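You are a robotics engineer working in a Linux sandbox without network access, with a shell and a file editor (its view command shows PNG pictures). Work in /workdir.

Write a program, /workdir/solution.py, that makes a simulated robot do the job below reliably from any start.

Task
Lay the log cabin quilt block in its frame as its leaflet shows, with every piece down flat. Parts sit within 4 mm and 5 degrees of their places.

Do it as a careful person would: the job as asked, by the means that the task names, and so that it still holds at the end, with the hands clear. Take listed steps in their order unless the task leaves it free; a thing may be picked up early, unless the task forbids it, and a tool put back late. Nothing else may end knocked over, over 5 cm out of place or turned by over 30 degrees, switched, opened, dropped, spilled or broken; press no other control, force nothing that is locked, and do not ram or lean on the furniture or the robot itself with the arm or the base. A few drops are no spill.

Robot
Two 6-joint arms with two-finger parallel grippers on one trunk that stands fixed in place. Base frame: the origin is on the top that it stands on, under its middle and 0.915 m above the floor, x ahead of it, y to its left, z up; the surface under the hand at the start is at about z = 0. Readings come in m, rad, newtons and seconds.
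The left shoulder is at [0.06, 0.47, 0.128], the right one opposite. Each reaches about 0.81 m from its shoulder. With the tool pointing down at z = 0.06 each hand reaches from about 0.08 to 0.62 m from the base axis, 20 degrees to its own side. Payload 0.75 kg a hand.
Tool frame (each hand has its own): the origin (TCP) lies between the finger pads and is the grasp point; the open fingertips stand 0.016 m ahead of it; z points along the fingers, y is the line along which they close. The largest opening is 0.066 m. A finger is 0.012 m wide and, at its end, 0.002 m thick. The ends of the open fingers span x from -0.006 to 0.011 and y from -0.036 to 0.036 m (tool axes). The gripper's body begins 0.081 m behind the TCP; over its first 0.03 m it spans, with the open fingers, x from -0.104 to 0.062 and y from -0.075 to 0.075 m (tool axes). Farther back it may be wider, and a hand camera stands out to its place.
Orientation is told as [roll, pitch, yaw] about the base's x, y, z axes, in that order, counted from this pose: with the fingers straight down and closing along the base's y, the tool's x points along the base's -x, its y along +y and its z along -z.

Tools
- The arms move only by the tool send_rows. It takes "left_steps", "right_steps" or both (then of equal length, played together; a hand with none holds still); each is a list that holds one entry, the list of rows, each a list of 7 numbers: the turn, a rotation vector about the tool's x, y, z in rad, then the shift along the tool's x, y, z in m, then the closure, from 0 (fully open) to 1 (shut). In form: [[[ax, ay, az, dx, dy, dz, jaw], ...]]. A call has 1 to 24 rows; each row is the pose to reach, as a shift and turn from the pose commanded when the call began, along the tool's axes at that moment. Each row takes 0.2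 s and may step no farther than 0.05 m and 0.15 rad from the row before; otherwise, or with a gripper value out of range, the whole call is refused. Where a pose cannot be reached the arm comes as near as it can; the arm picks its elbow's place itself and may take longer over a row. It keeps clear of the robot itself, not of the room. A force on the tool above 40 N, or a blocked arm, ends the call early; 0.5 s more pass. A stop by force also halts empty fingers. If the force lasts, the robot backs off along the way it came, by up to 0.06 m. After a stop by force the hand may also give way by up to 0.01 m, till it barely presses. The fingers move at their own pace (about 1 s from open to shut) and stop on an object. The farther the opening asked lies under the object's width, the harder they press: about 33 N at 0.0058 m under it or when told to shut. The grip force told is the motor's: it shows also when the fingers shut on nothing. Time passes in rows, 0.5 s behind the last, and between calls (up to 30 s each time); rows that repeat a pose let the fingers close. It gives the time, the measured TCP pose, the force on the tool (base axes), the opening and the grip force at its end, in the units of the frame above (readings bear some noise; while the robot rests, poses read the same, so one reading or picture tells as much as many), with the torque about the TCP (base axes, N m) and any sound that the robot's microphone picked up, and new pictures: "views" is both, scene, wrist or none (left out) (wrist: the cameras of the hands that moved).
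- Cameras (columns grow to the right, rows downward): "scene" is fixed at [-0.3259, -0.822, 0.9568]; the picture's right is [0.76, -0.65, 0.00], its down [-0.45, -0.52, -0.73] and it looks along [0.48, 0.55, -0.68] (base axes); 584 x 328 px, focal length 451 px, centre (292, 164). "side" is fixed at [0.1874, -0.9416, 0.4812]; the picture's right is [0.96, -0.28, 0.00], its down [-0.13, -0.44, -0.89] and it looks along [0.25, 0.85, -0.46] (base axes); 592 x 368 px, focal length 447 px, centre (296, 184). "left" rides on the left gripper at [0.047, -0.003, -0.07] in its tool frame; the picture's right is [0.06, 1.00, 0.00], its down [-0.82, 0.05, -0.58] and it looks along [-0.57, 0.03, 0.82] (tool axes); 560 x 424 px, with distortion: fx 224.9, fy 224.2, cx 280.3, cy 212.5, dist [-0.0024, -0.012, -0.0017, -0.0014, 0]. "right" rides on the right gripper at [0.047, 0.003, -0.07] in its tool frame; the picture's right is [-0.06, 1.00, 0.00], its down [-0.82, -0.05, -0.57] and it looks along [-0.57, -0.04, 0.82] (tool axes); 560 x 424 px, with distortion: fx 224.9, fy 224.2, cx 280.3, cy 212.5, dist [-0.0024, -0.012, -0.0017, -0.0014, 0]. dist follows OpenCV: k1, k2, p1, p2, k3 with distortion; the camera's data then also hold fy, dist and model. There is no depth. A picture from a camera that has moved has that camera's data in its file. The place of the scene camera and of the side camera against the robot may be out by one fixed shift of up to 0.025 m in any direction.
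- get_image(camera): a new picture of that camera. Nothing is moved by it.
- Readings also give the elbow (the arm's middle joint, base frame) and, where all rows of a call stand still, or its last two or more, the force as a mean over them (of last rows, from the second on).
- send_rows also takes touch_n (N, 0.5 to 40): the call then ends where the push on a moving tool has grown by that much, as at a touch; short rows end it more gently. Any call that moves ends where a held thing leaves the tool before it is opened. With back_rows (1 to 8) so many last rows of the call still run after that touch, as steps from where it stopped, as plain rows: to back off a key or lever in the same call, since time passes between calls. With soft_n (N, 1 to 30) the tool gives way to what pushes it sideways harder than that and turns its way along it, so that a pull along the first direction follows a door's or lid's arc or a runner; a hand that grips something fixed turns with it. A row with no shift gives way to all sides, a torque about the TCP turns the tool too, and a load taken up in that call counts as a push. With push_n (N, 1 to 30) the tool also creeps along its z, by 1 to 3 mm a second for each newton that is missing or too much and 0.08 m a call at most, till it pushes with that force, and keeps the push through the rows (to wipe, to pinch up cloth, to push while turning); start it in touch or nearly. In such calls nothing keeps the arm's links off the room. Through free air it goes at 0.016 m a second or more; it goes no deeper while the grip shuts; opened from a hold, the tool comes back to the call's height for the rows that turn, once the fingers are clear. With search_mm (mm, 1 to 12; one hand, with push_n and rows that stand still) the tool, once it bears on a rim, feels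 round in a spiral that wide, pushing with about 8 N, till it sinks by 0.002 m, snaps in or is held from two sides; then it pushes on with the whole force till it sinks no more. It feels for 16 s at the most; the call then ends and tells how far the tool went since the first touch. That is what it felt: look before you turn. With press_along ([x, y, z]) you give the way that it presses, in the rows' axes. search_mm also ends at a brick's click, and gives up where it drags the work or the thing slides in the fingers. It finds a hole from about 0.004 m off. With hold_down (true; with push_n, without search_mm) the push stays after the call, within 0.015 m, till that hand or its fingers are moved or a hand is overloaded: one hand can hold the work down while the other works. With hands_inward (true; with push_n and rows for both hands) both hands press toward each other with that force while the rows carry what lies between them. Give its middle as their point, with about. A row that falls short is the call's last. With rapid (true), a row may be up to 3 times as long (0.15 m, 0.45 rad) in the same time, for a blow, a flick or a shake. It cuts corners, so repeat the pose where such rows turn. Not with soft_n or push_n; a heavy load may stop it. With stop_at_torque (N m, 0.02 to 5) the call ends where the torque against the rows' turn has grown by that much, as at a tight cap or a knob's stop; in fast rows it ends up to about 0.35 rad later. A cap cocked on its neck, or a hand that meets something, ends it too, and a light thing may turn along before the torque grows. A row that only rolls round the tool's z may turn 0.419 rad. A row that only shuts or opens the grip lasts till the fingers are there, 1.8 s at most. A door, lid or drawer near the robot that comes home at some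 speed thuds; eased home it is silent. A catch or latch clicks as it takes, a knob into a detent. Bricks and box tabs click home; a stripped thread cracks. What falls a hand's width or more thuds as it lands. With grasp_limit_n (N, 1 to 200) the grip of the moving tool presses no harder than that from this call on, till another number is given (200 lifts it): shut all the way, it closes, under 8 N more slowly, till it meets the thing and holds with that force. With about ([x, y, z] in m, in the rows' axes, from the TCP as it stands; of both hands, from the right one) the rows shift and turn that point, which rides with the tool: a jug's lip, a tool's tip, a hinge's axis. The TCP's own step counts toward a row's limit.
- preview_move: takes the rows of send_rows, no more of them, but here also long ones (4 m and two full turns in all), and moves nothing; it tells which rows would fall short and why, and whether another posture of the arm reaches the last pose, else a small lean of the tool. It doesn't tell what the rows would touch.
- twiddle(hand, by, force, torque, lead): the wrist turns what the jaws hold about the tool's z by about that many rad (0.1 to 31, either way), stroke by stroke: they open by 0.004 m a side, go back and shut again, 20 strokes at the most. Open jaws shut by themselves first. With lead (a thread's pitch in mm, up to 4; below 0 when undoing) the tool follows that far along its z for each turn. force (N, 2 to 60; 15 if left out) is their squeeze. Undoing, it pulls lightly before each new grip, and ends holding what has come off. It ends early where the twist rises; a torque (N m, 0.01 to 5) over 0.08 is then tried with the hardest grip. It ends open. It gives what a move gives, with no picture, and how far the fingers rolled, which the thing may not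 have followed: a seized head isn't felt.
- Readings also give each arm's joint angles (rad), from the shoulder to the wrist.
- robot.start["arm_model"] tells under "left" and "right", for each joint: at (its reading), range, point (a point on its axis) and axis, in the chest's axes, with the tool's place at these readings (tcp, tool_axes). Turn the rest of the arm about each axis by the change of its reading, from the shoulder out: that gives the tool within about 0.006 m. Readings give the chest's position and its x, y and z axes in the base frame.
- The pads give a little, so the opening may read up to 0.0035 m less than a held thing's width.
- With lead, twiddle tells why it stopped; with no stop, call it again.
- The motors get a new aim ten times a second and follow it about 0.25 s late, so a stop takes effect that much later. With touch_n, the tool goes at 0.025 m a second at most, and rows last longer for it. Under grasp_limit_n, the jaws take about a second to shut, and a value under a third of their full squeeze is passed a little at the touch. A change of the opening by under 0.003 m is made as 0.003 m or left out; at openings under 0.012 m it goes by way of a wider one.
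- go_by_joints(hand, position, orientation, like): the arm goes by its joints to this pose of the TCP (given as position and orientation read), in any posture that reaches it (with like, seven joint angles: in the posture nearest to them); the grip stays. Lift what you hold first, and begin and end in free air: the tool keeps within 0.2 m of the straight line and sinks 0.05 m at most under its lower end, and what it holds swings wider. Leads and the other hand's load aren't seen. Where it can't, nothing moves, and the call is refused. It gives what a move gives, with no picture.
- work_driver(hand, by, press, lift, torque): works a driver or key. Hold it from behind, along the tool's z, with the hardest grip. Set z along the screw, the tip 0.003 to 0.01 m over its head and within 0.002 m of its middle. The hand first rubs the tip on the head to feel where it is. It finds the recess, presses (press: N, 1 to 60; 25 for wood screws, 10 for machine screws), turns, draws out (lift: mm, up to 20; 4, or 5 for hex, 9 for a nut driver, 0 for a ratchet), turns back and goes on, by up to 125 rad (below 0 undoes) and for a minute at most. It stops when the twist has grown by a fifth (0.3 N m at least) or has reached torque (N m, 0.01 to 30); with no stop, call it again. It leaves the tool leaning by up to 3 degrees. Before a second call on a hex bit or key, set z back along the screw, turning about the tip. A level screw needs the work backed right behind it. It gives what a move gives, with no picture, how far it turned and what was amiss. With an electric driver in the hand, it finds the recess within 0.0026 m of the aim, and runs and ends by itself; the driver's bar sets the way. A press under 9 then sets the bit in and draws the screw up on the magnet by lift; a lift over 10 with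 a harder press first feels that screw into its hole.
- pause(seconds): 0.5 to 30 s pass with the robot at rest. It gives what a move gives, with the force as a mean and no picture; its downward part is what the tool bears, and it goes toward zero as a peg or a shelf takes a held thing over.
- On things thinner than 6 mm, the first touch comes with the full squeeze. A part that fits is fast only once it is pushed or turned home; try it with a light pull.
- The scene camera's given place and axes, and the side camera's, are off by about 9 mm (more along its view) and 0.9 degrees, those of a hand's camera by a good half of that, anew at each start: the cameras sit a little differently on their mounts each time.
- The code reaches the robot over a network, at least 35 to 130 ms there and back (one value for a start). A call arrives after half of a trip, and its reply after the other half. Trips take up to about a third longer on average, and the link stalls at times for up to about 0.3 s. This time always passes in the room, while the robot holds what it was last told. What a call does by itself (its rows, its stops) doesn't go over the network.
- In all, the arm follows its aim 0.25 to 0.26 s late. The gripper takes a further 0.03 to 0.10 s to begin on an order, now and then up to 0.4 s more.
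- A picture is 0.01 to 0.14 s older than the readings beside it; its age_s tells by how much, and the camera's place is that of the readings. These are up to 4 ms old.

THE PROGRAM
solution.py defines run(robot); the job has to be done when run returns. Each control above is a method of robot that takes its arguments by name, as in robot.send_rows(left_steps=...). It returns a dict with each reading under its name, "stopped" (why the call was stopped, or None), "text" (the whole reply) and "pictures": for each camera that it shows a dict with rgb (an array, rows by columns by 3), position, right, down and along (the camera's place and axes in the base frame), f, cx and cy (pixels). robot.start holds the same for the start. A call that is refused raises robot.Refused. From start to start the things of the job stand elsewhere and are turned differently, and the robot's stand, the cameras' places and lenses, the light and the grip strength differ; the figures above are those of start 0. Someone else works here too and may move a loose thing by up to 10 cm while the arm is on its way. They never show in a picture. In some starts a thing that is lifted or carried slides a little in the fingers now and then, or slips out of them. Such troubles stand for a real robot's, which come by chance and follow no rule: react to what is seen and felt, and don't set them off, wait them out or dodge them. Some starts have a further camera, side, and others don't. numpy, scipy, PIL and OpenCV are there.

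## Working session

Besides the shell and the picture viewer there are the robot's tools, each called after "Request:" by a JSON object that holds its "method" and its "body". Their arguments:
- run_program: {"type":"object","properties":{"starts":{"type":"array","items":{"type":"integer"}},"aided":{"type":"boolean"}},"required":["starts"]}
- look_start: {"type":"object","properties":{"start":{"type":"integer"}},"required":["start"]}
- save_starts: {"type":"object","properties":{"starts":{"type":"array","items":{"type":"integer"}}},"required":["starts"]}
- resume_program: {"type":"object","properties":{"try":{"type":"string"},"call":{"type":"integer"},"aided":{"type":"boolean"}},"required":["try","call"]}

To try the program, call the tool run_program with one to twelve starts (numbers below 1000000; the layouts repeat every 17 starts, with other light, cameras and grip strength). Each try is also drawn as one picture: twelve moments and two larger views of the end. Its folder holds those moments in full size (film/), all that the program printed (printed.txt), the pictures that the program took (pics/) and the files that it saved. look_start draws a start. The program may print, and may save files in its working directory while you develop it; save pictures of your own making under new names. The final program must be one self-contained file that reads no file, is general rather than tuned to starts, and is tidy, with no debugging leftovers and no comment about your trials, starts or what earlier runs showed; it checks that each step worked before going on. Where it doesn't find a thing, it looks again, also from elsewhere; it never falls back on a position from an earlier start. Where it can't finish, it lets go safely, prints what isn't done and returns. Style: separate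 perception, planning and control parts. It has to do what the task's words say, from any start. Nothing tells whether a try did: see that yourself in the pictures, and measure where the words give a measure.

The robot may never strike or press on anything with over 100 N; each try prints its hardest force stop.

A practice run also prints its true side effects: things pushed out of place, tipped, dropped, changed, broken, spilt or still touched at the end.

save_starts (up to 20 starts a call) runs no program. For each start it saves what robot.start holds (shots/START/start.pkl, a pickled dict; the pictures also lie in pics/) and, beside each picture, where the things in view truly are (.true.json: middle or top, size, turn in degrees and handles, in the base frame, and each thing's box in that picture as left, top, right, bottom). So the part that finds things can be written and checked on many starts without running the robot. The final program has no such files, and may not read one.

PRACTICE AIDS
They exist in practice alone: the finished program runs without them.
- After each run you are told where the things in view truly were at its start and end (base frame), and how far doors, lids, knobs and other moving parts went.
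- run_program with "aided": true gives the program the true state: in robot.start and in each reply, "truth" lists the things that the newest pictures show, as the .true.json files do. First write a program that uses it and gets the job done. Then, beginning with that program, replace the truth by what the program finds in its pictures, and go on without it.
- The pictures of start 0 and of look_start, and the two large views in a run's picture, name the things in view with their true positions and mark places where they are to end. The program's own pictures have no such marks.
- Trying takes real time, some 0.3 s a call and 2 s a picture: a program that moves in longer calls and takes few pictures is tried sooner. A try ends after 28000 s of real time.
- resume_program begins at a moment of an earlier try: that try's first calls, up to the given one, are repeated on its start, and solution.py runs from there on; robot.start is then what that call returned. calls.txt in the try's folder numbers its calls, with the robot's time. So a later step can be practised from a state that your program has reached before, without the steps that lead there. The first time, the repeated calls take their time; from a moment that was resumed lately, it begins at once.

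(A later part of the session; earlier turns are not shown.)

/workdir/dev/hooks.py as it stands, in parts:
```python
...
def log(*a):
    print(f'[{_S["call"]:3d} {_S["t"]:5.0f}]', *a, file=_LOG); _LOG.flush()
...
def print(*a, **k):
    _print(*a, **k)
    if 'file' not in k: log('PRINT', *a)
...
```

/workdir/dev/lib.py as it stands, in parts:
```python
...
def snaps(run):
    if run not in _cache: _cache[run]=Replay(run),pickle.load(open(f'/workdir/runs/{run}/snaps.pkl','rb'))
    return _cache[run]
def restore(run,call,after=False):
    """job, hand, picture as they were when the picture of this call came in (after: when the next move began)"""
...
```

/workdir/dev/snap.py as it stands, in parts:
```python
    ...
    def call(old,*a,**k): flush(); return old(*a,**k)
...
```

Request:
{"method": "run_program", "body": {"starts": [0,1,2,3,4,10]}}

```text
start 0: the program ran to its end; ended at 616 s after 340 calls; force stops 0; side effects: none; picture: runs/014_start0/film.png
truly, at the start (base frame, m): quilt block frame middle [0.255, -0.1, 0.012], turned -1.0 degrees; long blue log middle [0.259, 0.295, 0.013], turned 1.0 degrees; short blue log middle [0.251, 0.114, 0.013], turned 1.0 degrees; long pink log middle [0.272, 0.175, 0.013], turned 1.0 degrees; short pink log middle [0.3, 0.235, 0.013], turned 1.0 degrees; long purple log middle [0.372, -0.479, 0.017], turned 7.0 degrees; short purple log middle [0.255, -0.312, 0.017], turned 7.0 degrees; long yellow log middle [0.367, -0.359, 0.017], turned 7.0 degrees; short yellow log middle [0.256, -0.433, 0.017], turned 7.0 degrees; long green log middle [0.387, -0.417, 0.021], turned 7.0 degrees; short green log middle [0.237, -0.375, 0.021], turned 7.0 degrees; long cream log middle [0.385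, -0.297, 0.021], turned 7.0 degrees; short cream log middle [0.168, 0.233, 0.021], turned 1.0 degrees; red hearth square middle [0.24, -0.495, 0.025], turned 7.0 degrees; long log tray middle [0.261, 0.202, 0.007], turned -89.0 degrees; cocoa packet middle [0.511, -0.034, 0.01], turned -98.0 degrees
truly, at the end (base frame, m): quilt block frame middle [0.255, -0.1, 0.012], turned -1.0 degrees; long blue log middle [0.257, -0.011, 0.024], turned -1.0 degrees; short blue log middle [0.167, -0.11, 0.024], turned 89.0 degrees; long pink log middle [0.266, -0.188, 0.024], turned -1.0 degrees; short pink log middle [0.343, -0.1, 0.024], turned 89.0 degrees; long purple log middle [0.256, -0.036, 0.028], turned -1.0 degrees; short purple log middle [0.191, -0.111, 0.028], turned 89.0 degrees; long yellow log middle [0.265, -0.163, 0.028], turned -1.0 degrees; short yellow log middle [0.319, -0.101, 0.028], turned 88.0 degrees; long green log middle [0.255, -0.062, 0.032], turned -1.0 degrees; short green log middle [0.216, -0.112, 0.032], turned 89.0 degrees; long cream log middle [0.265, -0.139, 0.032], turned -1.0 degrees; short cream log middle [0.168, 0.233, 0.021], turned 1.0 degrees; red hearth square middle [0.24, -0.495, 0.025], turned 7.0 degrees; long log tray middle [0.261, 0.202, 0.007], turned -89.0 degrees; short log tray middle [0.319, -0.398, 0.007], turned -83.0 degrees
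truly, parts that move: first island drawer slides from 0 (shut) to 400 (open) mm: 0 at the start, 0 to 0 on the way, 0 at the end; second island drawer slides from 0 (shut) to 400 (open) mm: 0 at the start, 0 to 0 on the way, 0 at the end
Mishap: the long pink log is not where it was.
Mishap: the frame is not where it was.
Mishap: the frame is not where it was.
Mishap: the frame is not where it was.
Mishap: the frame is not where it was.
Mishap: the frame is not where it was.
Not done, as the short cream log is not to be found.  Not laid: short cream log, red hearth square.

start 1: the program ran to its end; ended at 161 s after 85 calls; force stops 0; side effects: none; picture: runs/014_start1/film.png
truly, at the start (base frame, m): quilt block frame middle [0.287, -0.096, 0.012], turned -9.0 degrees; long blue log middle [0.243, 0.298, 0.013], turned 1.0 degrees; short blue log middle [0.236, 0.118, 0.013], turned 1.0 degrees; long pink log middle [0.256, 0.178, 0.013], turned 1.0 degrees; short pink log middle [0.285, 0.239, 0.013], turned 1.0 degrees; long purple log middle [0.374, -0.503, 0.017], turned -1.0 degrees; short purple log middle [0.282, -0.322, 0.017], turned -1.0 degrees; long yellow log middle [0.387, -0.384, 0.017], turned -1.0 degrees; short yellow log middle [0.266, -0.441, 0.017], turned -1.0 degrees; long green log middle [0.398, -0.444, 0.021], turned -1.0 degrees; short green log middle [0.256, -0.381, 0.021], turned -1.0 degrees; long cream log middle [0.413, -0.324, 0.021], turned -1.0 degrees; short cream log middle [0.153, 0.236, 0.021], turned 1.0 degrees; red hearth square middle [0.241, -0.501, 0.025], turned -1.0 degrees; sugar packet middle [0.52, 0.031, 0.01], turned -98.0 degrees; cocoa packet middle [0.511, -0.034, 0.01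], turned -98.0 degrees
truly, at the end (base frame, m): quilt block frame middle [0.287, -0.096, 0.012], turned -9.0 degrees; long blue log middle [0.302, -0.009, 0.024], turned -9.0 degrees; short blue log middle [0.198, -0.094, 0.024], turned 81.0 degrees; long pink log middle [0.256, 0.178, 0.013], turned 1.0 degrees; short pink log middle [0.285, 0.239, 0.013], turned 1.0 degrees; long purple log middle [0.374, -0.503, 0.017], turned -1.0 degrees; short purple log middle [0.282, -0.322, 0.017], turned -1.0 degrees; long yellow log middle [0.387, -0.384, 0.017], turned -1.0 degrees; short yellow log middle [0.266, -0.441, 0.017], turned -1.0 degrees; long green log middle [0.398, -0.444, 0.021], turned -1.0 degrees; short green log middle [0.256, -0.381, 0.021], turned -1.0 degrees; long cream log middle [0.413, -0.324, 0.021], turned -1.0 degrees; short cream log middle [0.153, 0.236, 0.021], turned 1.0 degrees; red hearth square middle [0.241, -0.501, 0.025], turned -1.0 degrees; long log tray middle [0.245, 0.205, 0.007], turned -89.0 degrees; short log tray middle [0.333, -0.416, 0.007], turned -91.0 degrees
Mishap: the long pink log is not where it was.
Mishap: the long pink log is not where it was.
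Mishap: the long pink log is not where it was.
Mishap: the long pink log is not where it was.
Mishap: the long pink log is not where it was.
Not done, as the long pink log is not where it was.  Not laid: long pink log, short pink log, long purple log, short purple log, long yellow log, short yellow log, long green log, short green log, long cream log, short cream log, red hearth square.

start 2: the program ran to its end; ended at 753 s after 409 calls; force stops 0; side effects: none; picture: runs/014_start2/film.png
truly, at the start (base frame, m): quilt block frame middle [0.213, -0.119, 0.012], turned -88.0 degrees; long blue log middle [0.255, 0.303, 0.013], turned -10.0 degrees; short blue log middle [0.21, 0.129, 0.013], turned -10.0 degrees; long pink log middle [0.243, 0.184, 0.013], turned -10.0 degrees; short pink log middle [0.283, 0.237, 0.013], turned -10.0 degrees; long purple log middle [0.366, -0.49, 0.017], turned 11.0 degrees; short purple log middle [0.236, -0.333, 0.017], turned 11.0 degrees; long yellow log middle [0.352, -0.37, 0.017], turned 11.0 degrees; short yellow log middle [0.247, -0.453, 0.017], turned 11.0 degrees; long green log middle [0.376, -0.426, 0.021], turned 11.0 degrees; short green log middle [0.223, -0.396, 0.021], turned 11.0 degrees; long cream log middle [0.364, -0.306, 0.021], turned 11.0 degrees; short cream log middle [0.153, 0.261, 0.021], turned -10.0 degrees; red hearth square middle [0.235, -0.516, 0.025], turned 11.0 degrees; short log tray middle [0.306, -0.413, 0.007], turned -79.0 degrees; cocoa packet middle [0.511, -0.034, 0.01], turned -98.0 degrees
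truly, at the end (base frame, m): quilt block frame middle [0.213, -0.119, 0.012], turned -88.0 degrees; long blue log middle [0.21, -0.031, 0.024], turned 2.0 degrees; short blue log middle [0.125, -0.135, 0.024], turned 92.0 degrees; long pink log middle [0.229, -0.207, 0.024], turned 2.0 degrees; short pink log middle [0.301, -0.114, 0.024], turned 92.0 degrees; long purple log middle [0.211, -0.055, 0.028], turned 2.0 degrees; short purple log middle [0.15, -0.134, 0.028], turned 92.0 degrees; long yellow log middle [0.227, -0.182, 0.028], turned 2.0 degrees; short yellow log middle [0.277, -0.117, 0.028], turned 92.0 degrees; long green log middle [0.211, -0.08, 0.032], turned 2.0 degrees; short green log middle [0.175, -0.133, 0.032], turned 92.0 degrees; long cream log middle [0.228, -0.158, 0.032], turned 2.0 degrees; short cream log middle [0.153, 0.261, 0.021], turned -10.0 degrees; red hearth square middle [0.235, -0.516, 0.025], turned 11.0 degrees; long log tray middle [0.238, 0.212, 0.007], turned -100.0 degrees; short log tray middle [0.306, -0.413, 0.007], turned -79.0 degrees
truly, parts that move: second island drawer slides from 0 (shut) to 400 (open) mm: 0 at the start, 0 to 0 on the way, 0 at the end
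Mishap: the long blue log does not sit well.
Mishap: the frame is not where it was.
Mishap: the short purple log does not sit well.
Mishap: the long yellow log is not where it was.
Mishap: the frame is not where it was.
Mishap: the frame is not where it was.
Mishap: the frame is not where it was.
Mishap: the frame is not where it was.
Mishap: the long cream log is not where it was.
Not done, as the short cream log is not to be found.  Not laid: short cream log, red hearth square.

start 3: the program ran to its end; ended at 539 s after 299 calls; force stops 0; side effects: none; picture: runs/014_start3/film.png
truly, at the start (base frame, m): quilt block frame middle [0.291, -0.122, 0.012], turned -89.0 degrees; long blue log middle [0.243, 0.31, 0.013], turned 10.0 degrees; short blue log middle [0.262, 0.131, 0.013], turned 10.0 degrees; long pink log middle [0.274, 0.194, 0.013], turned 10.0 degrees; short pink log middle [0.293, 0.258, 0.013], turned 10.0 degrees; long purple log middle [0.371, -0.507, 0.017], turned -6.0 degrees; short purple log middle [0.295, -0.318, 0.017], turned -6.0 degrees; long yellow log middle [0.394, -0.389, 0.017], turned -6.0 degrees; short yellow log middle [0.269, -0.436, 0.017], turned -6.0 degrees; long green log middle [0.401, -0.45, 0.021], turned -6.0 degrees; short green log middle [0.264, -0.375, 0.021], turned -6.0 degrees; long cream log middle [0.425, -0.332, 0.021], turned -6.0 degrees; short cream log middle [0.163, 0.235, 0.021], turned 10.0 degrees; red hearth square middle [0.239, -0.493, 0.025], turned -6.0 degrees; cocoa packet middle [0.511, -0.034, 0.01], turned -98.0 degrees; long log tray middle [0.259, 0.218, 0.007], turned -80.0 degrees
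truly, at the end (base frame, m): quilt block frame middle [0.291, -0.122, 0.012], turned -89.0 degrees; long blue log middle [0.29, -0.034, 0.024], turned 1.0 degrees; short blue log middle [0.203, -0.135, 0.024], turned 91.0 degrees; long pink log middle [0.305, -0.21, 0.024], turned 1.0 degrees; short pink log middle [0.379, -0.12, 0.024], turned 91.0 degrees; long purple log middle [0.291, -0.058, 0.028], turned 1.0 degrees; short purple log middle [0.228, -0.136, 0.028], turned 91.0 degrees; long yellow log middle [0.304, -0.185, 0.028], turned 1.0 degrees; short yellow log middle [0.355, -0.121, 0.028], turned 91.0 degrees; long green log middle [0.401, -0.45, 0.021], turned -6.0 degrees; short green log middle [0.264, -0.375, 0.021], turned -6.0 degrees; long cream log middle [0.425, -0.332, 0.021], turned -6.0 degrees; short cream log middle [0.163, 0.235, 0.021], turned 10.0 degrees; red hearth square middle [0.239, -0.493, 0.025], turned -6.0 degrees; cocoa packet middle [0.511, -0.034, 0.01], turned -98.0 degrees; sugar packet middle [0.52, 0.031, 0.01], turned -98.0 degrees
truly, parts that move: first island drawer slides from 0 (shut) to 400 (open) mm: 0 at the start, 0 to 0 on the way, 0 at the end; second island drawer slides from 0 (shut) to 400 (open) mm: 0 at the start, 0 to 0 on the way, 0 at the end
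Mishap: the frame is not where it was.
Mishap: the long purple log does not sit well.
Mishap: the long yellow log does not sit well.
Mishap: the short yellow log does not sit well.
Mishap: the short yellow log is not where it was.
Mishap: the right arm stopped: out of reach.
Mishap: the right arm stopped: out of reach.
Mishap: the right arm stopped: out of reach.
Not done, as the right arm stopped: out of reach.  Not laid: short yellow log, long green log, short green log, long cream log, short cream log, red hearth square.
Mishap: the right arm stopped: out of reach.
Mishap: the right arm stopped: out of reach.
Mishap: the right arm stopped: out of reach.
Mishap: the right arm stopped: out of reach.
Mishap: the right arm stopped: out of reach.
The hands are not clear, as the right arm stopped: out of reach.

start 4: the program ran to its end; ended at 446 s after 231 calls; force stops 0; side effects: none; picture: runs/014_start4/film.png
truly, at the start (base frame, m): quilt block frame middle [0.244, -0.083, 0.012], turned -96.0 degrees; long blue log middle [0.267, 0.321, 0.013], turned 0.0 degrees; short blue log middle [0.256, 0.141, 0.013], turned 0.0 degrees; long pink log middle [0.278, 0.201, 0.013], turned 0.0 degrees; short pink log middle [0.308, 0.261, 0.013], turned 0.0 degrees; long purple log middle [0.383, -0.482, 0.017], turned 10.0 degrees; short purple log middle [0.258, -0.321, 0.017], turned 10.0 degrees; long yellow log middle [0.373, -0.362, 0.017], turned 10.0 degrees; short yellow log middle [0.266, -0.442, 0.017], turned 10.0 degrees; long green log middle [0.396, -0.419, 0.021], turned 10.0 degrees; short green log middle [0.244, -0.384, 0.021], turned 10.0 degrees; long cream log middle [0.387, -0.299, 0.021], turned 10.0 degrees;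 short cream log middle [0.176, 0.26, 0.021], turned 0.0 degrees; red hearth square middle [0.252, -0.505, 0.025], turned 10.0 degrees; short log tray middle [0.326, -0.404, 0.007], turned -80.0 degrees; long log tray middle [0.268, 0.228, 0.007], turned -90.0 degrees
truly, at the end (base frame, m): quilt block frame middle [0.244, -0.082, 0.012], turned -97.0 degrees; long blue log middle [0.254, 0.006, 0.024], turned -7.0 degrees; short blue log middle [0.155, -0.085, 0.024], turned -97.0 degrees; long pink log middle [0.247, -0.171, 0.024], turned -7.0 degrees; short pink log middle [0.332, -0.093, 0.024], turned 83.0 degrees; long purple log middle [0.251, -0.019, 0.028], turned -7.0 degrees; short purple log middle [0.258, -0.322, 0.017], turned 9.0 degrees; long yellow log middle [0.373, -0.362, 0.017], turned 10.0 degrees; short yellow log middle [0.266, -0.442, 0.017], turned 10.0 degrees; long green log middle [0.396, -0.419, 0.021], turned 10.0 degrees; short green log middle [0.244, -0.384, 0.021], turned 10.0 degrees; long cream log middle [0.387, -0.299, 0.021], turned 10.0 degrees; short cream log middle [0.176, 0.26, 0.021], turned 0.0 degrees; red hearth square middle [0.252, -0.505, 0.025], turned 10.0 degrees; long log tray middle [0.268, 0.228, 0.007], turned -90.0 degrees; short log tray middle [0.326, -0.404, 0.007], turned -80.0 degrees
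truly, parts that move: first island drawer slides from 0 (shut) to 400 (open) mm: 0 at the start, 0 to 0 on the way, 0 at the end; second island drawer slides from 0 (shut) to 400 (open) mm: 0 at the start, 0 to 0 on the way, 0 at the end
Mishap: the frame is not where it was.
Mishap: the frame is not where it was.
Mishap: the frame is not where it was.
Mishap: the frame is not where it was.
Mishap: the long purple log does not sit well.
Mishap: the frame is not where it was.
Mishap: the frame is not where it was.
Mishap: the frame is not where it was.
Mishap: the frame is not where it was.
Mishap: the frame is not where it was.
Not done, as the frame is not where it was.  Not laid: short purple log, long yellow log, short yellow log, long green log, short green log, long cream log, short cream log, red hearth square.

start 10: the program ran to its end; ended at 259 s after 140 calls; force stops 0; side effects: none; picture: runs/014_start10/film.png
truly, at the start (base frame, m): quilt block frame middle [0.219, -0.059, 0.012], turned -179.0 degrees; long blue log middle [0.26, 0.327, 0.013], turned -8.0 degrees; short blue log middle [0.223, 0.15, 0.013], turned -8.0 degrees; long pink log middle [0.253, 0.206, 0.013], turned -8.0 degrees; short pink log middle [0.292, 0.262, 0.013], turned -8.0 degrees; long purple log middle [0.378, -0.422, 0.017], turned 1.0 degrees; short purple log middle [0.28, -0.243, 0.017], turned 1.0 degrees; long yellow log middle [0.387, -0.302, 0.017], turned 1.0 degrees; short yellow log middle [0.268, -0.363, 0.017], turned 1.0 degrees; long green log middle [0.4, -0.362, 0.021], turned 1.0 degrees; short green log middle [0.256, -0.303, 0.021], turned 1.0 degrees; long cream log middle [0.411, -0.242, 0.021], turned 1.0 degrees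; short cream log middle [0.161, 0.28, 0.021], turned -8.0 degrees; red hearth square middle [0.245, -0.424, 0.025], turned 1.0 degrees; short log tray middle [0.334, -0.336, 0.007], turned -89.0 degrees; long log tray middle [0.247, 0.234, 0.007], turned -98.0 degrees
truly, at the end (base frame, m): quilt block frame middle [0.219, -0.059, 0.012], turned -180.0 degrees; long blue log middle [0.219, 0.029, 0.024], turned 0.0 degrees; short blue log middle [0.131, -0.073, 0.024], turned -90.0 degrees; long pink log middle [0.232, -0.147, 0.024], turned 0.0 degrees; short pink log middle [0.219, 0.033, 0.039], turned 1.0 degrees; long purple log middle [0.378, -0.422, 0.017], turned 1.0 degrees; short purple log middle [0.28, -0.243, 0.017], turned 1.0 degrees; long yellow log middle [0.387, -0.302, 0.017], turned 1.0 degrees; short yellow log middle [0.268, -0.363, 0.017], turned 1.0 degrees; long green log middle [0.4, -0.362, 0.021], turned 1.0 degrees; short green log middle [0.256, -0.303, 0.021], turned 1.0 degrees; long cream log middle [0.411, -0.242, 0.021], turned 1.0 degrees; short cream log middle [0.161, 0.28, 0.021], turned -8.0 degrees; red hearth square middle [0.245, -0.424, 0.025], turned 1.0 degrees; long log tray middle [0.247, 0.234, 0.007], turned -98.0 degrees; short log tray middle [0.334, -0.336, 0.007], turned -89.0 degrees
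truly, parts that move: first island drawer slides from 0 (shut) to 400 (open) mm: 0 at the start, 0 to 0 on the way, 0 at the end; second island drawer slides from 0 (shut) to 400 (open) mm: 0 at the start, 0 to 0 on the way, 0 at the end
Mishap: the left arm stopped: stopped in row 9 (left hand): the held thing left the tool; the commanded pose is now the measured one.
Mishap: the short pink log is not where it was.
Mishap: the short pink log is not where it was.
Mishap: the frame is not where it was.
Mishap: the frame is not where it was.
Mishap: the frame is not where it was.
Not done, as the frame is not where it was.  Not laid: short pink log, long purple log, short purple log, long yellow log, short yellow log, long green log, short green log, long cream log, short cream log, red hearth square.
```

```bash
cd /workdir
export OMP_NUM_THREADS=1; (python3 dev/snap.py 014_start0 014_start1 014_start4 > /tmp/s1 2>&1 &) ; (python3 dev/snap.py 014_start10 014_start3 014_start2 > /tmp/s2 2>&1 &); for s in 0 1 2 3 4 10; do echo == $s; grep -E "False|None|SLID|REPLY|cpu" runs/014_start$s/log.txt | grep -v "np.False_\|find_piece" | cut -c1-175 | sed 's/  */ /g' | head -24; done
```

```text
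== 0
[ 75 137] follow long pink log False L488 e0.92 c0.99 ends[1.0, 0.0] rel [1.7 1.3 0.3 0. 0. 1.4] chi 0.7 at [272. 173.8 10.5] 1.4
[ 87 156] follow frame False L75 e0.37 c0.39 ends[] rel [ 0.1 0.2 0.1 -0. -0. -0. ] chi 0.3 at [ 254.6 -101.4 0. ] -1.0
[ 87 156] follow frame False L163 e0.51 c0.07 ends[] rel [ 0.8 2. 0. 0. -0. -0.3] chi 0.4 at [ 254.3 -103.3 0. ] -0.8
[126 228] follow frame False L159 e0.63 c0.68 ends[] rel [-0. 0.3 0. -0. 0. -0. ] chi 0.7 at [ 254.2 -101. 0. ] -0.9
[126 228] follow frame False L188 e0.73 c0.58 ends[] rel [-0.6 0.6 0.1 -0.1 -0. 0.2] chi 0.8 at [ 254.4 -101.4 0. ] -1.2
[130 235] held [0.83, 0.83] [-0.2 0. 6.7 -0.2 -0.2 -0. ] SLID 2.4
[186 337] follow frame False L786 e0.52 c0.74 ends[0.91, 0.75] rel [ 0.1 -0. -0. 0. -0. -0. ] chi 0.4 at [ 254.4 -100.7 0. ] -1.0
[186 337] follow frame False L786 e0.50 c0.74 ends[0.91, 0.75] rel [ 0.1 -0. -0. 0. -0. -0. ] chi 0.3 at [ 254.4 -100.6 0. ] -1.0
[211 383] follow frame False L829 e0.61 c0.72 ends[0.75] rel [ 0.3 -0.2 0.1 -0. -0.1 0. ] chi 1.2 at [ 254.6 -101. 0. ] -1.0
[211 383] follow frame False L836 e0.66 c0.74 ends[0.75] rel [ 1.1 -0.4 -0.1 0. -0. -0. ] chi 0.5 at [ 253.6 -100.6 0. ] -1.0
[213 387] held [0.11, 0.13] L395 e0.96 c0.97 ends[0.94] [-0.3 0. 9.7 0.3 0.3 -0.1] SLID 1.5
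[225 406] print long yellow log [0.3, 0.28] None
[247 443] print short yellow log [0.36, 0.37] None
[263 473] follow frame False L1651 e0.64 c0.92 ends[0.57] rel [ 0.1 0. -0.1 -0. 0. -0.1] chi 0.6 at [ 254.8 -100.9 0. ] -1.1
[263 473] follow frame False L1651 e0.64 c0.92 ends[0.57] rel [ 0.1 0. -0.1 -0. 0. -0.1] chi 0.5 at [ 254.8 -100.9 0. ] -1.1
[305 548] held [0.67, 0.84] [ 0.1 -0.1 6.9 0.1 0.6 -0.4] SLID 3.8
[340 616] cpu 75
== 1
[ 60 111] held [0.97] [ 0.3 -0. 5.1 0.1 -0.1 -0.2] SLID 3.3
[ 72 132] follow long pink log False L513 e0.94 c0.97 ends[1.0, 0.25] rel [ 2.8 -1.7 1.8 0. 0. 3. ] chi 1.1 at [253.8 178. 10.8] 1.7
[ 74 136] follow long pink log False L497 e0.92 c0.95 ends[1.0, 0.0] rel [-1.6 0.1 0.8 0. 0. 0. ] chi 0.3 at [254.2 177.8 10.7] 1.7
[ 76 139] follow long pink log False L498 e0.92 c0.76 ends[0.97, 0.0] rel [-1.8 -0.6 -0.1 0.3 -0.4 0.1] chi 0.3 at [254. 178. 11.1] 1.6
[ 80 148] follow long pink log False L492 e0.92 c0.95 ends[1.0, 0.0] rel [-1.4 0.2 1.3 0. 0. -0. ] chi 0.4 at [254.2 178. 10.7] 1.7
[ 84 156] follow long pink log False L482 e0.92 c0.92 ends[0.99, 0.0] rel [-1.7 2. 7.2 0.1 1.6 -0.4] chi 1.6 at [254.6 178.1 11.8] 1.7
[ 85 160] cpu 31
== 2
[172 324] follow frame False L443 e0.61 c0.84 ends[0.64, 0.64] rel [-0.4 0.3 -0.1 0. 0. 0.1] chi 0.5 at [ 215.9 -120.9 0. ] 2.3
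[172 324] follow frame False L443 e0.61 c0.84 ends[0.64, 0.8] rel [-0.4 0.3 -0.1 0. -0. 0.2] chi 0.5 at [ 215.9 -121. 0. ] 2.3
[178 334] follow frame False L554 e0.64 c0.78 ends[0.76, 0.16] rel [ 0. -0.1 0.2 -0. -0. -0. ] chi 0.5 at [ 215.7 -120.4 0. ] 2.3
[241 436] print long yellow log [0.26, 0.21] None
[241 436] follow long yellow log False L449 e0.90 c1.00 ends[1.0, 0.0] rel [-1.4 -2.3 1.1 0.7 -0.7 -0.2] chi 1.3 at [ 231.4 -182.2 26. ] 2.4
[259 464] print long yellow log [0.37, 0.34] None
[277 497] print short yellow log [0.24, 0.27] None
[292 526] follow frame False L1354 e0.63 c0.75 ends[0.63, 0.0] rel [ 0.5 -0.5 0. 0. 0. -0.4] chi 0.9 at [ 215.9 -119.8 0. ] 2.3
[292 526] follow frame False L1350 e0.63 c0.75 ends[0.61, 0.0] rel [ 0.6 -0.5 0. 0. 0.1 -0.5] chi 0.7 at [ 215.8 -119.7 0. ] 2.4
[302 544] follow frame False L1321 e0.65 c0.76 ends[0.76, 0.17] rel [ 0.1 -0.3 -0.1 0. 0. -0.2] chi 0.6 at [ 215.8 -119.9 0. ] 2.3
[302 544] follow frame False L1313 e0.65 c0.76 ends[0.76, 0.17] rel [ 0.1 -0.3 -0.1 0. 0. -0.2] chi 0.5 at [ 215.8 -119.9 0. ] 2.3
[312 562] follow frame False L1335 e0.62 c0.76 ends[0.68, 0.0] rel [ 0.2 -0.2 -0. 0. 0. -0.2] chi 0.5 at [ 215.8 -119.7 0. ] 2.3
[312 562] follow frame False L1343 e0.62 c0.76 ends[0.67, 0.17] rel [ 0.3 -0.2 -0. 0. 0. -0.2] chi 0.4 at [ 215.8 -119.7 0. ] 2.3
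[341 614] follow frame False L1803 e0.63 c0.85 ends[0.18, 1.0] rel [-0.1 -0.3 0. -0. 0. -0.2] chi 0.6 at [ 215.7 -119.8 0. ] 2.0
[341 614] follow frame False L1811 e0.63 c0.85 ends[0.09, 1.0] rel [-0.1 -0.4 0. -0. 0. -0.2] chi 0.5 at [ 215.7 -119.7 0. ] 2.0
[361 654] follow long cream log False L421 e0.10 c0.00 ends[0.0, 0.0] rel [ 1. -0. 0.6 -0. -0. -0. ] chi 1.9 at [ 365.9 -308.3 18.9] 11.6
[409 752] cpu 88
== 3
[158 301] follow frame False L670 e0.61 c0.86 ends[0.56] rel [-0.4 -0.6 0. 0. 0. 0.1] chi 0.5 at [ 293.2 -122.8 0. ] 1.5
[158 301] follow frame False L693 e0.61 c0.87 ends[0.48] rel [-0.6 -0.8 0.2 0. 0. -0.1] chi 0.7 at [ 293.5 -122.6 0. ] 1.7
[182 339] held [0.99] [-0.1 -0. 3.2 0.2 -0.2 -0.2] SLID 2.6
[225 414] print long yellow log [0.49, 0.11] None
[227 416] print long yellow log [0.53, 0.53] None
[229 419] print long yellow log [0.42, 0.34] None
[243 442] print long yellow log [0.48, 0.47] None
[265 485] print short yellow log [0.38, 0.34] None
[267 487] print short yellow log [0.49, 0.5] None
[269 489] print short yellow log [0.46, 0.46] None
[274 498] held [0.49, 0.53] L360 e0.97 c0.98 ends[1.0, 1.0] [ 0.1 -0. 4.2 0.2 0.1 -0.3] SLID 1.4
[283 514] print short yellow log [0.47, 0.43] None
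[283 514] follow short yellow log False L343 e1.00 c1.00 ends[1.0, 0.0] rel [-0.2 0.2 1. -0.1 -0. -0. ] chi 0.5 at [ 356.5 -122.1 26.5] 91.5
[299 539] cpu 58
== 4
[ 66 122] follow frame False L145 e0.70 c0.08 ends[] rel [-0.1 0.3 -0.1 -0. 0. 0. ] chi 0.6 at [237.5 -88.8 0. ] -7.2
[ 66 122] follow frame False L181 e0.38 c0.96 ends[] rel [-0.5 -2.4 -0. -0. -0. 0.4] chi 0.5 at [237.7 -86.3 0. ] -7.5
[105 196] follow frame False L185 e0.56 c0.84 ends[] rel [ 0. -0.6 -0.2 -0. -0. -0. ] chi 1.3 at [237.3 -88.7 0. ] -6.9
[105 196] follow frame False L175 e0.71 c0.83 ends[] rel [-0.8 -0.6 -0.1 0. 0. 0.5] chi 0.5 at [237.3 -88.5 0. ] -7.5
[111 206] follow frame False L94 e0.61 c0.04 ends[] rel [-0.1 -0. 0. -0. 0. -0. ] chi 0.4 at [237.4 -89.2 0. ] -7.1
[111 206] follow frame False L38 e0.88 c0.09 ends[] rel [-0.5 -0.5 0. -0. 0. 0.3] chi 0.2 at [237.4 -88.7 0. ] -7.4
[152 289] follow frame False L646 e0.60 c0.88 ends[0.8, 1.0] rel [-0.6 -0.2 -0. 0. 0. 0.2] chi 0.5 at [238.4 -88.7 0. ] -7.1
[152 289] follow frame False L637 e0.59 c0.88 ends[0.65, 0.8] rel [-0.7 -0.2 -0. 0. 0. 0.3] chi 0.3 at [238.4 -88.7 0. ] -7.2
[195 360] follow frame False L1069 e0.63 c0.78 ends[0.0] rel [ 0.1 -0. -0.1 0. -0. -0. ] chi 0.5 at [238.4 -88.5 0. ] -6.9
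[195 360] follow frame False L1063 e0.71 c0.77 ends[0.37] rel [ 0.3 0.3 -0.1 0. 0. -0.2] chi 0.5 at [238. -88.5 0. ] -6.7
[203 378] follow frame False L745 e0.64 c0.76 ends[0.98, 0.5] rel [ 0.2 0.5 -0.1 0. 0. 0.2] chi 0.7 at [238. -88.9 0. ] -7.0
[203 378] follow frame False L715 e0.68 c0.75 ends[0.09, 0.5] rel [-0.2 0.5 0. 0. 0. -0.2] chi 0.2 at [238.4 -88.6 0. ] -6.7
[213 400] follow frame False L653 e0.64 c0.85 ends[0.09, 0.5, 0.8] rel [ 0.2 0. -0. 0. 0. -0.1] chi 0.2 at [238. -88.4 0. ] -6.7
[213 400] follow frame False L612 e0.62 c0.90 ends[0.94, 0.5, 0.79] rel [ 0.5 -0.1 -0.1 -0. -0. 0.2] chi 0.4 at [237.8 -88.4 0. ] -6.9
[221 418] follow frame False L833 e0.63 c0.78 ends[0.94, 0.5] rel [ 0.7 0.1 -0. 0. 0. 0.3] chi 0.7 at [237.8 -88.6 0. ] -7.1
[221 418] follow frame False L825 e0.63 c0.78 ends[0.98, 0.5] rel [ 0.7 0.1 -0. 0. 0. 0.3] chi 0.3 at [237.8 -88.6 0. ] -7.1
[227 433] follow frame False L1197 e0.65 c0.80 ends[0.0] rel [ 0. 0.1 -0.1 0. -0. -0. ] chi 0.4 at [238.5 -88.2 0. ] -6.9
[227 433] follow frame False L1195 e0.69 c0.81 ends[0.26] rel [ 0.2 0.5 -0.1 0. 0. -0.3] chi 0.4 at [238.2 -88.4 0. ] -6.6
[231 446] cpu 47
== 10
[ 26 50] REPLY stopped in row 9 (left hand): the held thing left the tool; the commanded pose is now the measured one ['t: 49.8', "left joints allow a turn about the tool's
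[ 92 166] held [0.78, 0.78] [-0.2 -0.1 6.7 -0. -0.2 -0.2] SLID 3.2
[105 189] follow short pink log False L470 e0.92 c1.00 ends[1.0, 0.12] rel [ 1.9 1.1 0.8 0. 0. -2.6] chi 0.8 at [292.4 257.2 10.7] -8.6
[121 221] print short pink log [0.66, 0.66] None
[121 221] follow short pink log False L445 e0.99 c0.33 ends[0.01, 0.16] rel [-0.2 0.5 0.1 0. -0. -0.4] chi 0.3 at [215.7 29.5 38.4] 1.0
[127 234] follow frame False L733 e0.78 c0.34 ends[0.58, 0.0] rel [ 0.1 0.4 -0.1 0. -0. 0. ] chi 1.0 at [216.1 -63.2 0. ] 0.5
[127 234] follow frame False L734 e0.85 c0.34 ends[0.58, 0.0] rel [ 0.4 0.4 -0.2 -0. 0. 0.1] chi 0.4 at [215.7 -63.6 0. ] 0.4
[133 244] follow frame False L695 e0.96 c0.38 ends[0.59, 0.0] rel [-0.2 -0.2 -0.1 -0. 0. 0. ] chi 0.7 at [216.3 -63.2 0. ] 0.5
[133 244] follow frame False L694 e0.95 c0.38 ends[0.6, 0.01] rel [-0.4 -0.2 -0.1 -0. 0. 0.1] chi 0.3 at [216.5 -63.1 0. ] 0.4
[139 254] follow frame False L696 e0.94 c0.40 ends[0.62, 0.01] rel [-0.1 -0.2 -0.5 0.1 0. 0. ] chi 1.5 at [216.4 -63.1 0. ] 0.5
[139 254] follow frame False L695 e0.94 c0.40 ends[0.62, 0.02] rel [-0.3 -0.3 -0.5 0.1 0. 0. ] chi 1.3 at [216.5 -63. 0. ] 0.4
[140 259] cpu 35
```

```bash
cd /workdir && cat > dev/ov.py <<'EOF'
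import sys,glob,cv2,numpy as np
# usage: ov.py RUN:call[:k] ...   (k = which overlay of that call, default first)
fs=[]
for a in sys.argv[1:]:
    r,c,*k=a.split(':'); r=r if '_' in r else None
    d=r or d
    fs.append(sorted(glob.glob(f'/workdir/runs/{d.replace("_","_start")}/ov/{int(c):03d}_*.jpg'))[int(k[0]) if k else 0])
ims=[cv2.imread(f) for f in fs][:6];cols=2 if len(ims)<=4 else 3
if cols==3: ims=[cv2.resize(i,None,fx=.75,fy=.75,interpolation=cv2.INTER_AREA) for i in ims]
if len(ims)==1: cols=1
while len(ims)%cols: ims.append(ims[0]*0)
cv2.imwrite('/workdir/v/o.jpg',np.vstack([np.hstack(ims[i:i+cols]) for i in range(0,len(ims),cols)]),[1,92])
EOF
python3 dev/ov.py 014_0:87:1 :186:1 :263:0 014_1:74 014_10:133:1 014_4:195:1
```

```text
(no output)
```

View /workdir/v/o.jpg

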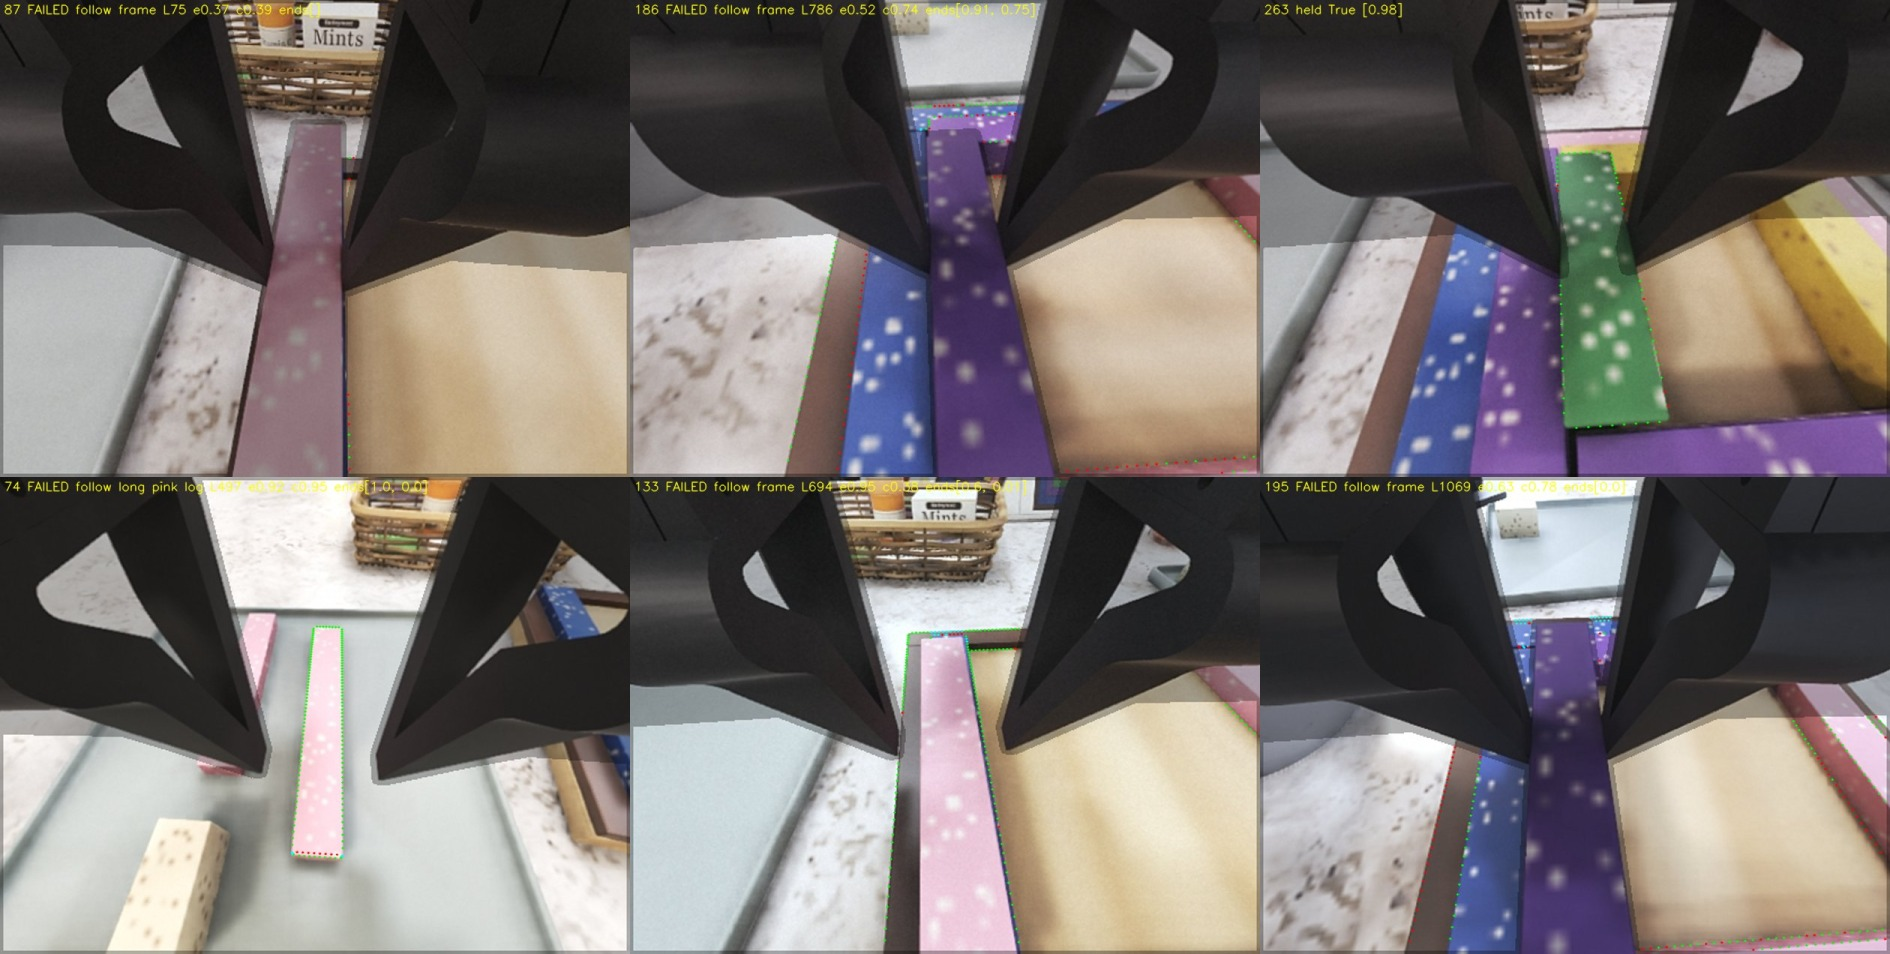

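```bash
cd /workdir && cat > dev/sum.py <<'EOF'
import re,sys,glob
# one line per insertion: outward gaps after each stage and at the check
for run in sys.argv[1:]:
  for f in sorted(glob.glob(f'/workdir/runs/{run}*/log.txt')):
    print('==',f.split('/')[-2]); cur=''
    for l in open(f):
        t=re.sub(r'\s+',' ',l[11:]).strip().replace('[ ','[').replace(' ]',']')
        if t.startswith(('INSERT','HAND_ON')):
            if cur: print(cur)
            cur=l[1:4].strip()+' '+t[0]+' '+' '.join(t.split()[1:]).replace(' log','').replace('right','r').replace('left','l')+':'; m=[]
        elif t.startswith('MISFIT') and cur and not cur.endswith('.'):
            a=re.findall(r'-?\d+\.\d*',t); cur+=f' o{a[1]},{a[2]}'+(f' a{a[0]} u{a[3]},{a[4]} .' if '| ' in cur[-22:] or cur.endswith('|') else '')
        elif t.startswith('CHECK') and not cur.endswith('.'): cur+=' |'
        elif t.startswith('PRINT') and cur: cur+=' !'+t[-14:]
    print(cur)
EOF
python3 dev/sum.py 014_start0 014_start2 014_start3 014_start4; cat /tmp/s1 /tmp/s2
```

```text
== 014_start0
27 I l long blue: o-4.5,-4.3 o-0.1,0.1 | o-0.2,0.2 a-0.1 u-0.7,-0.2 .
45 H l short blue: o-0.7,-175.2
61 I r short blue: o-5.,-4.6 o-0.2,-0.1 | o0.1,0.1 a0.2 u-1.,-0.5 . ! where it was.
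83 H l long pink: ! where it was.
89 H l long pink: o-180.7,-180.6
103 I r long pink: o-3.6,-3.1 o-0.3,0.1 | o0.1,0.2 a-0.7 u-0.8,-0.9 .
122 H l short pink: ! where it was.
128 H l short pink: o-12.9,-162.4
142 I r short pink: o-3.1,-3.2 o0.1,0.
160 I r long purple: o-3.9,-4.2 o-0.3,0.5 | o-1.5,-1.3 a1.2 u-1.9,-2.9 .
178 I r short purple: o-4.2,-4.5 ! where it was.
189 I r short purple: o-3.9,-4.8 o-0.3,-0.2 | o-0.,-0.1 a0.4 u-1.8,-2.3 .
207 I r long yellow: ! where it was.
213 I r long yellow: o-3.8,-3.2 o-0.3,0.5 | o-1.4,-0.5 a0.4 u-1.8,-1.3 .
232 I r short yellow: o-3.7,-3.9 o0.,-0.8 o0.1,-0.8 o0.5,-0.8 | o-0.2,-0.6 a0.7 u-1.1,-1.1 .
255 I r long green: o-4.4,-4.4 ! where it was.
265 I r long green: o-4.2,-3.9 o0.,0.2 | o-1.4,-1.2 a-1.1 u-1.2,-0.8 .
283 I r short green: o-3.5,-3.4 o0.2,0.1 | o0.1,-0.8 a-0.6 u-1.8,-1.7 .
303 I r long cream: o-4.1,-4.4 o-0.2,0.2 | o-0.7,-0.8 a1.1 u-1.1,-1.1 . !hearth square.
== 014_start2
26 I l long blue: o-3.8,-3.9 o0.3,0.2 | o-0.4,-2.6 a0.5 u-1.5,-1.5 . ! not sit well.
45 I r long blue: o-4.6,-4.5 o0.2,0.1 | o0.1,0.1 a1.0 u-1.5,-1.6 .
64 H l short blue: o-0.9,-175.4
78 I r short blue: o-4.6,-4.6 o0.1,0.1 | o0.,-0.3 a0.4 u-1.6,-2.3 .
97 H l long pink: o-181.7,-181.5
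111 I r long pink: o-3.7,-3.6 o-0.3,-0.1 | o-0.1,-0.8 a-1.1 u-1.3,-1.3 .
130 H l short pink: o-13.1,-162.6
148 I r short pink: o-4.4,-4.8 o0.6,0.
166 I r long purple: ! where it was.
174 I r long purple: o-3.,-3.6 o0.1,-0.
193 I r short purple: o-4.6,-4.3 o0.5,-0.4 | o-2.2,-2. a1.3 u-1.7,-1.8 . ! not sit well.
211 I r short purple: o-5.2,-4.2 o0.3,-0.4 | o0.1,-0. a1.2 u-1.7,-1.8 .
229 I r long yellow: o-3.3,-2.5 o-0.2,0.4 | ! where it was.
248 I r long yellow: o-4.6,-4.1 o-0.2,-0.2 | o-0.2,-0.1 a0.3 u-1.9,-1.2 .
266 I r short yellow: o-4.8,-4.5 o-0.,-0.3 | o-1.,-1.4 a-0.4 u-1.,-1.3 .
284 I r long green: o-3.9,-4.6 ! where it was.
294 I r long green: o-3.1,-3.5 ! where it was.
304 I r long green: o-2.7,-2.9 ! where it was.
314 I r long green: o-4.4,-4.4 o-0.2,-0.4 | o-1.,-1. a-0.5 u-1.6,-1.2 .
333 I r short green: o-3.9,-4.3 ! where it was.
344 I r short green: o-3.9,-4.7 o-0.3,-0. ! where it was.
372 I r long cream: o-4.6,-4.4 o-0.2,0. !hearth square.
== 014_start3
26 I l long blue: o-4.6,-4.3 o0.2,0.5 | o-0.2,0.3 a-0.4 u-0.7,0.3 .
45 H l short blue: o-1.1,-175.6
59 I r short blue: o-5.1,-4.4 o0.1,-0.4 | o-0.1,0. a1.0 u-0.9,-1. .
78 H l long pink: o-181.5,-181.5
94 I r long pink: o-4.1,-4.3 o0.2,0.3 | o0.1,0.2 a0.4 u-0.6,-1. .
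113 H l short pink: o-163.3,-13.8
127 I r short pink: o-4.5,-4.7 o0.2,-0.1 | o-0.1,-0. a-0.5 u-0.9,-0. .
152 I r long purple: ! where it was.
160 I r long purple: o-3.9,-4.3 o0.4,0.1 | o-0.8,-2.1 a0.9 u-1.1,-1.2 . ! not sit well.
178 I r long purple: o-3.9,-4.
196 I r short purple: o-5.4,-4.9 o0.8,0.5 | o0.6,0.1 a-0.5 u-1.5,-1.1 .
214 I r long yellow: o-3.,-2.9 o0.,-0.2 | o-0.7,-2.5 a0.7 u-1.1,-1.1 . ! not sit well.
232 I r long yellow: o-3.1,-2.9 o0.1,0.
254 I r short yellow: o-3.8,-3.7 o0.4,-0.1 | o-1.,-1.7 a0.6 u-1.3,-1.5 . ! not sit well.
272 I r short yellow: o-4.5,-4.5 o-0.1,-0.2 | ! where it was. ! out of reach. ! out of reach. ! out of reach. !hearth square. ! out of reach. ! out of reach. ! out of reach. ! out of reach. ! out of reach. ! out of reach.
== 014_start4
26 I l long blue: o-4.9,-4.5 o0.2,0.4 | o-1.,0.2 a0.2 u-1.2,-1.1 .
44 I l short blue: o-2.8,-2.6 o0.2,0.2 | o-0.4,0.5 a-1.0 u-1.1,-1.6 .
62 H l long pink: ! where it was.
68 H l long pink: o-181.,-180.8
82 I r long pink: o-4.9,-4.4 o-0.2,-0.
101 H l short pink: ! where it was.
107 H l short pink: ! where it was.
113 H l short pink: o-14.,-163.5
127 I r short pink: o-3.4,-3.9 o0.2,-0.2 | o-0.3,-0.7 a0.3 u-1.2,-1. .
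146 I r long purple: ! where it was.
154 I r long purple: o-3.5,-3.6 o0.7,0.2 | o-3.9,-0.8 a0.8 u-2.3,-3.2 . ! not sit well.
172 I r long purple: o-4.4,-4.3 o0.1,-0.2 | o0.3,0.1 a1.4 u-2.3,-3.3 .
191 I r short purple: ! where it was.
197 I r short purple: ! where it was.
205 I r short purple: o-3.4,-3.3 ! where it was.
215 I r short purple: ! where it was.
223 I r short purple: ! where it was. !hearth square.
```

```bash
cd /workdir && sed -n '/^\[283/,/^\[292/p' runs/014_start3/log.txt | cut -c1-220 | sed 's/  */ /g'; python3 -c "
import pickle
st,r=pickle.load(open('runs/014_start3/replies.pkl','rb'))
for i in range(282,292): print(i+1,r[i][0],[l[:330] for l in r[i][1]['text'].split('\n') if not l.startswith(('left','chest','right_f','right_w','right_e','right_op'))])
"; grep -n "short cream" runs/014_start0/log.txt | head -5; python3 dev/ov.py 014_0:317 :319 :325 014_2:386 014_10:121 014_2:241:1 ; cat /tmp/s1 /tmp/s2
```

```text
[283 514] follow frame True L2233 e0.89 c0.93 ends[0.93, 0.11, 1.0, 0.55, 0.94, 0.48, 1.0, 0.4, 1.0, 1.0] rel [-0.2 0.4 0.3 0. 0. 0. ] chi 1.0 at [ 292.9 -123.6 0. ] 1.5
[283 514] print short yellow log [0.47, 0.43] None
[283 514] follow short yellow log False L343 e1.00 c1.00 ends[1.0, 0.0] rel [-0.2 0.2 1. -0.1 -0. -0. ] chi 0.5 at [ 356.5 -122.1 26.5] 91.5
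[283 514] find_piece short yellow log True (array([ 356.5, -121.8, 26.3]), np.float64(-88.5), np.float64(0.0), np.True_)
[283 514] PRINT Mishap: the short yellow log is not where it was.
[283 514] MISFIT along 0.2 outward [-0.1 -0.1] up [-1.2 -1.2]
[283 514] CHECK right short yellow log
[285 523] PRINT Mishap: the right arm stopped: out of reach.
[286 524] MISFIT along 0.2 outward [-0.1 -0.1] up [-1.2 -1.2]
[286 524] CHECK right short yellow log
[287 525] PRINT Mishap: the right arm stopped: out of reach.
[288 526] MISFIT along 0.2 outward [-0.1 -0.1] up [-1.2 -1.2]
[288 526] CHECK right short yellow log
[289 527] PRINT Mishap: the right arm stopped: out of reach.
[289 527] PRINT Not done, as the right arm stopped: out of reach. Not laid: short yellow log, long green log, short green log, long cream log, short cream log, red hearth square.
[291 530] PRINT Mishap: the right arm stopped: out of reach.
[293 532] PRINT Mishap: the right arm stopped: out of reach.
[295 534] PRINT Mishap: the right arm stopped: out of reach.
[297 537] PRINT Mishap: the right arm stopped: out of reach.
[299 539] PRINT Mishap: the right arm stopped: out of reach.
[299 539] PRINT The hands are not clear, as the right arm stopped: out of reach.
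[299 539] cpu 58
283 get_image ['taken']
284 send_rows ['t: 520.8', 'right_position: [0.3535, -0.1264, 0.106]', 'right_orientation: [0.04, -0.019, -3.077]', 'right_joint angles: [0.869, 0.393, 0.0, 1.436, -0.014, 1.353, -2.334]', "right joints allow a turn about the tool's z of: [5.411, -0.698]"]
285 send_rows ['t: 522.8', 'right_position: [0.3539, -0.1153, 0.1054]', 'right_orientation: [0.021, -0.038, -2.339]', 'right_joint angles: [0.887, 0.422, 0.0, 1.391, -0.019, 1.367, -3.054]', 'right hand out of reach, approached as far as the arm can: row 7 (row 7: joint 6 at its end (1 is at the shoulder); short by 0.002 m and 0.122 rad)', "right joints allow a turn about the tool's z of: [6.109, 0.0]"]
286 go_by_joints ['t: 523.8', 'right_position: [0.352, -0.1149, 0.0938]', 'right_orientation: [0.007, -0.028, -2.339]', 'right_joint angles: [0.885, 0.422, 0.0, 1.431, -0.005, 1.316, -3.06]']
287 send_rows ['t: 525.0', 'right_position: [0.3503, -0.1132, 0.0931]', 'right_orientation: [0.009, -0.026, -2.328]', 'right_joint angles: [0.89, 0.422, 0.0, 1.433, -0.007, 1.312, -3.063]', 'right hand out of reach, approached as far as the arm can: row 3 (row 3: joint 6 at its end (1 is at the shoulder); short by 0.002 m and 0.07 rad)', "right joints allow a turn about the tool's z of: [6.109, 0.0]"]
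288 go_by_joints ['t: 525.8', 'right_position: [0.3494, -0.1132, 0.0864]', 'right_orientation: [0.005, -0.018, -2.33]', 'right_joint angles: [0.89, 0.422, 0.0, 1.457, -0.003, 1.279, -3.063]']
289 send_rows ['t: 527.0', 'right_position: [0.3491, -0.1118, 0.0872]', 'right_orientation: [0.016, -0.014, -2.321]', 'right_joint angles: [0.897, 0.422, 0.0, 1.454, -0.014, 1.279, -3.061]', 'right hand out of reach, approached as far as the arm can: row 3 (row 3: joint 6 at its end (1 is at the shoulder); short by 0.004 m and 0.052 rad)', "right joints allow a turn about the tool's z of: [6.109, 0.0]"]
290 go_by_joints ['t: 527.9', 'right_position: [0.3476, -0.1115, 0.0831]', 'right_orientation: [0.009, -0.012, -2.323]', 'right_joint angles: [0.897, 0.422, 0.0, 1.47, -0.009, 1.262, -3.061]']
291 send_rows ['t: 529.8', 'right_position: [0.3456, -0.1145, 0.0901]', 'right_orientation: [0.019, -0.011, -2.318]', 'right_joint angles: [0.902, 0.403, 0.0, 1.475, -0.019, 1.274, -3.058]', 'right hand out of reach, approached as far as the arm can: row 6 (row 6: joint 6 at its end (1 is at the shoulder); short by 0.008 m and 0.052 rad)', "right joints allow a turn about the tool's z of: [6.109, 0.0]"]
292 go_by_joints ['t: 530.6', 'right_position: [0.3436, -0.1137, 0.0871]', 'right_orientation: [0.005, -0.011, -2.323]', 'right_joint angles: [0.901, 0.403, 0.0, 1.485, -0.005, 1.264, -3.058]']
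494:[314   562] SEARCH short cream log
496:[316   565]   find_piece short cream log False False
498:[318   568]   find_piece short cream log False False
500:[320   572]   find_piece short cream log False False
502:[322   576]   find_piece short cream log False FalseTraceback (most recent call last):
  File "/workdir/dev/ov.py", line 7, in <module>
    fs.append(sorted(glob.glob(f'/workdir/runs/{d.replace("_","_start")}/ov/{int(c):03d}_*.jpg'))[int(k[0]) if k else 0])
              ~~~~~~~~~~~~~~~~~~~~~~~~~~~~~~~~~~~~~~~~~~~~~~~~~~~~~~~~~~~~~~~~~~~~~~~~~~~~~~~~~~~^^^^^^^^^^^^^^^^^^^^^^^
IndexError: list index out of range
```

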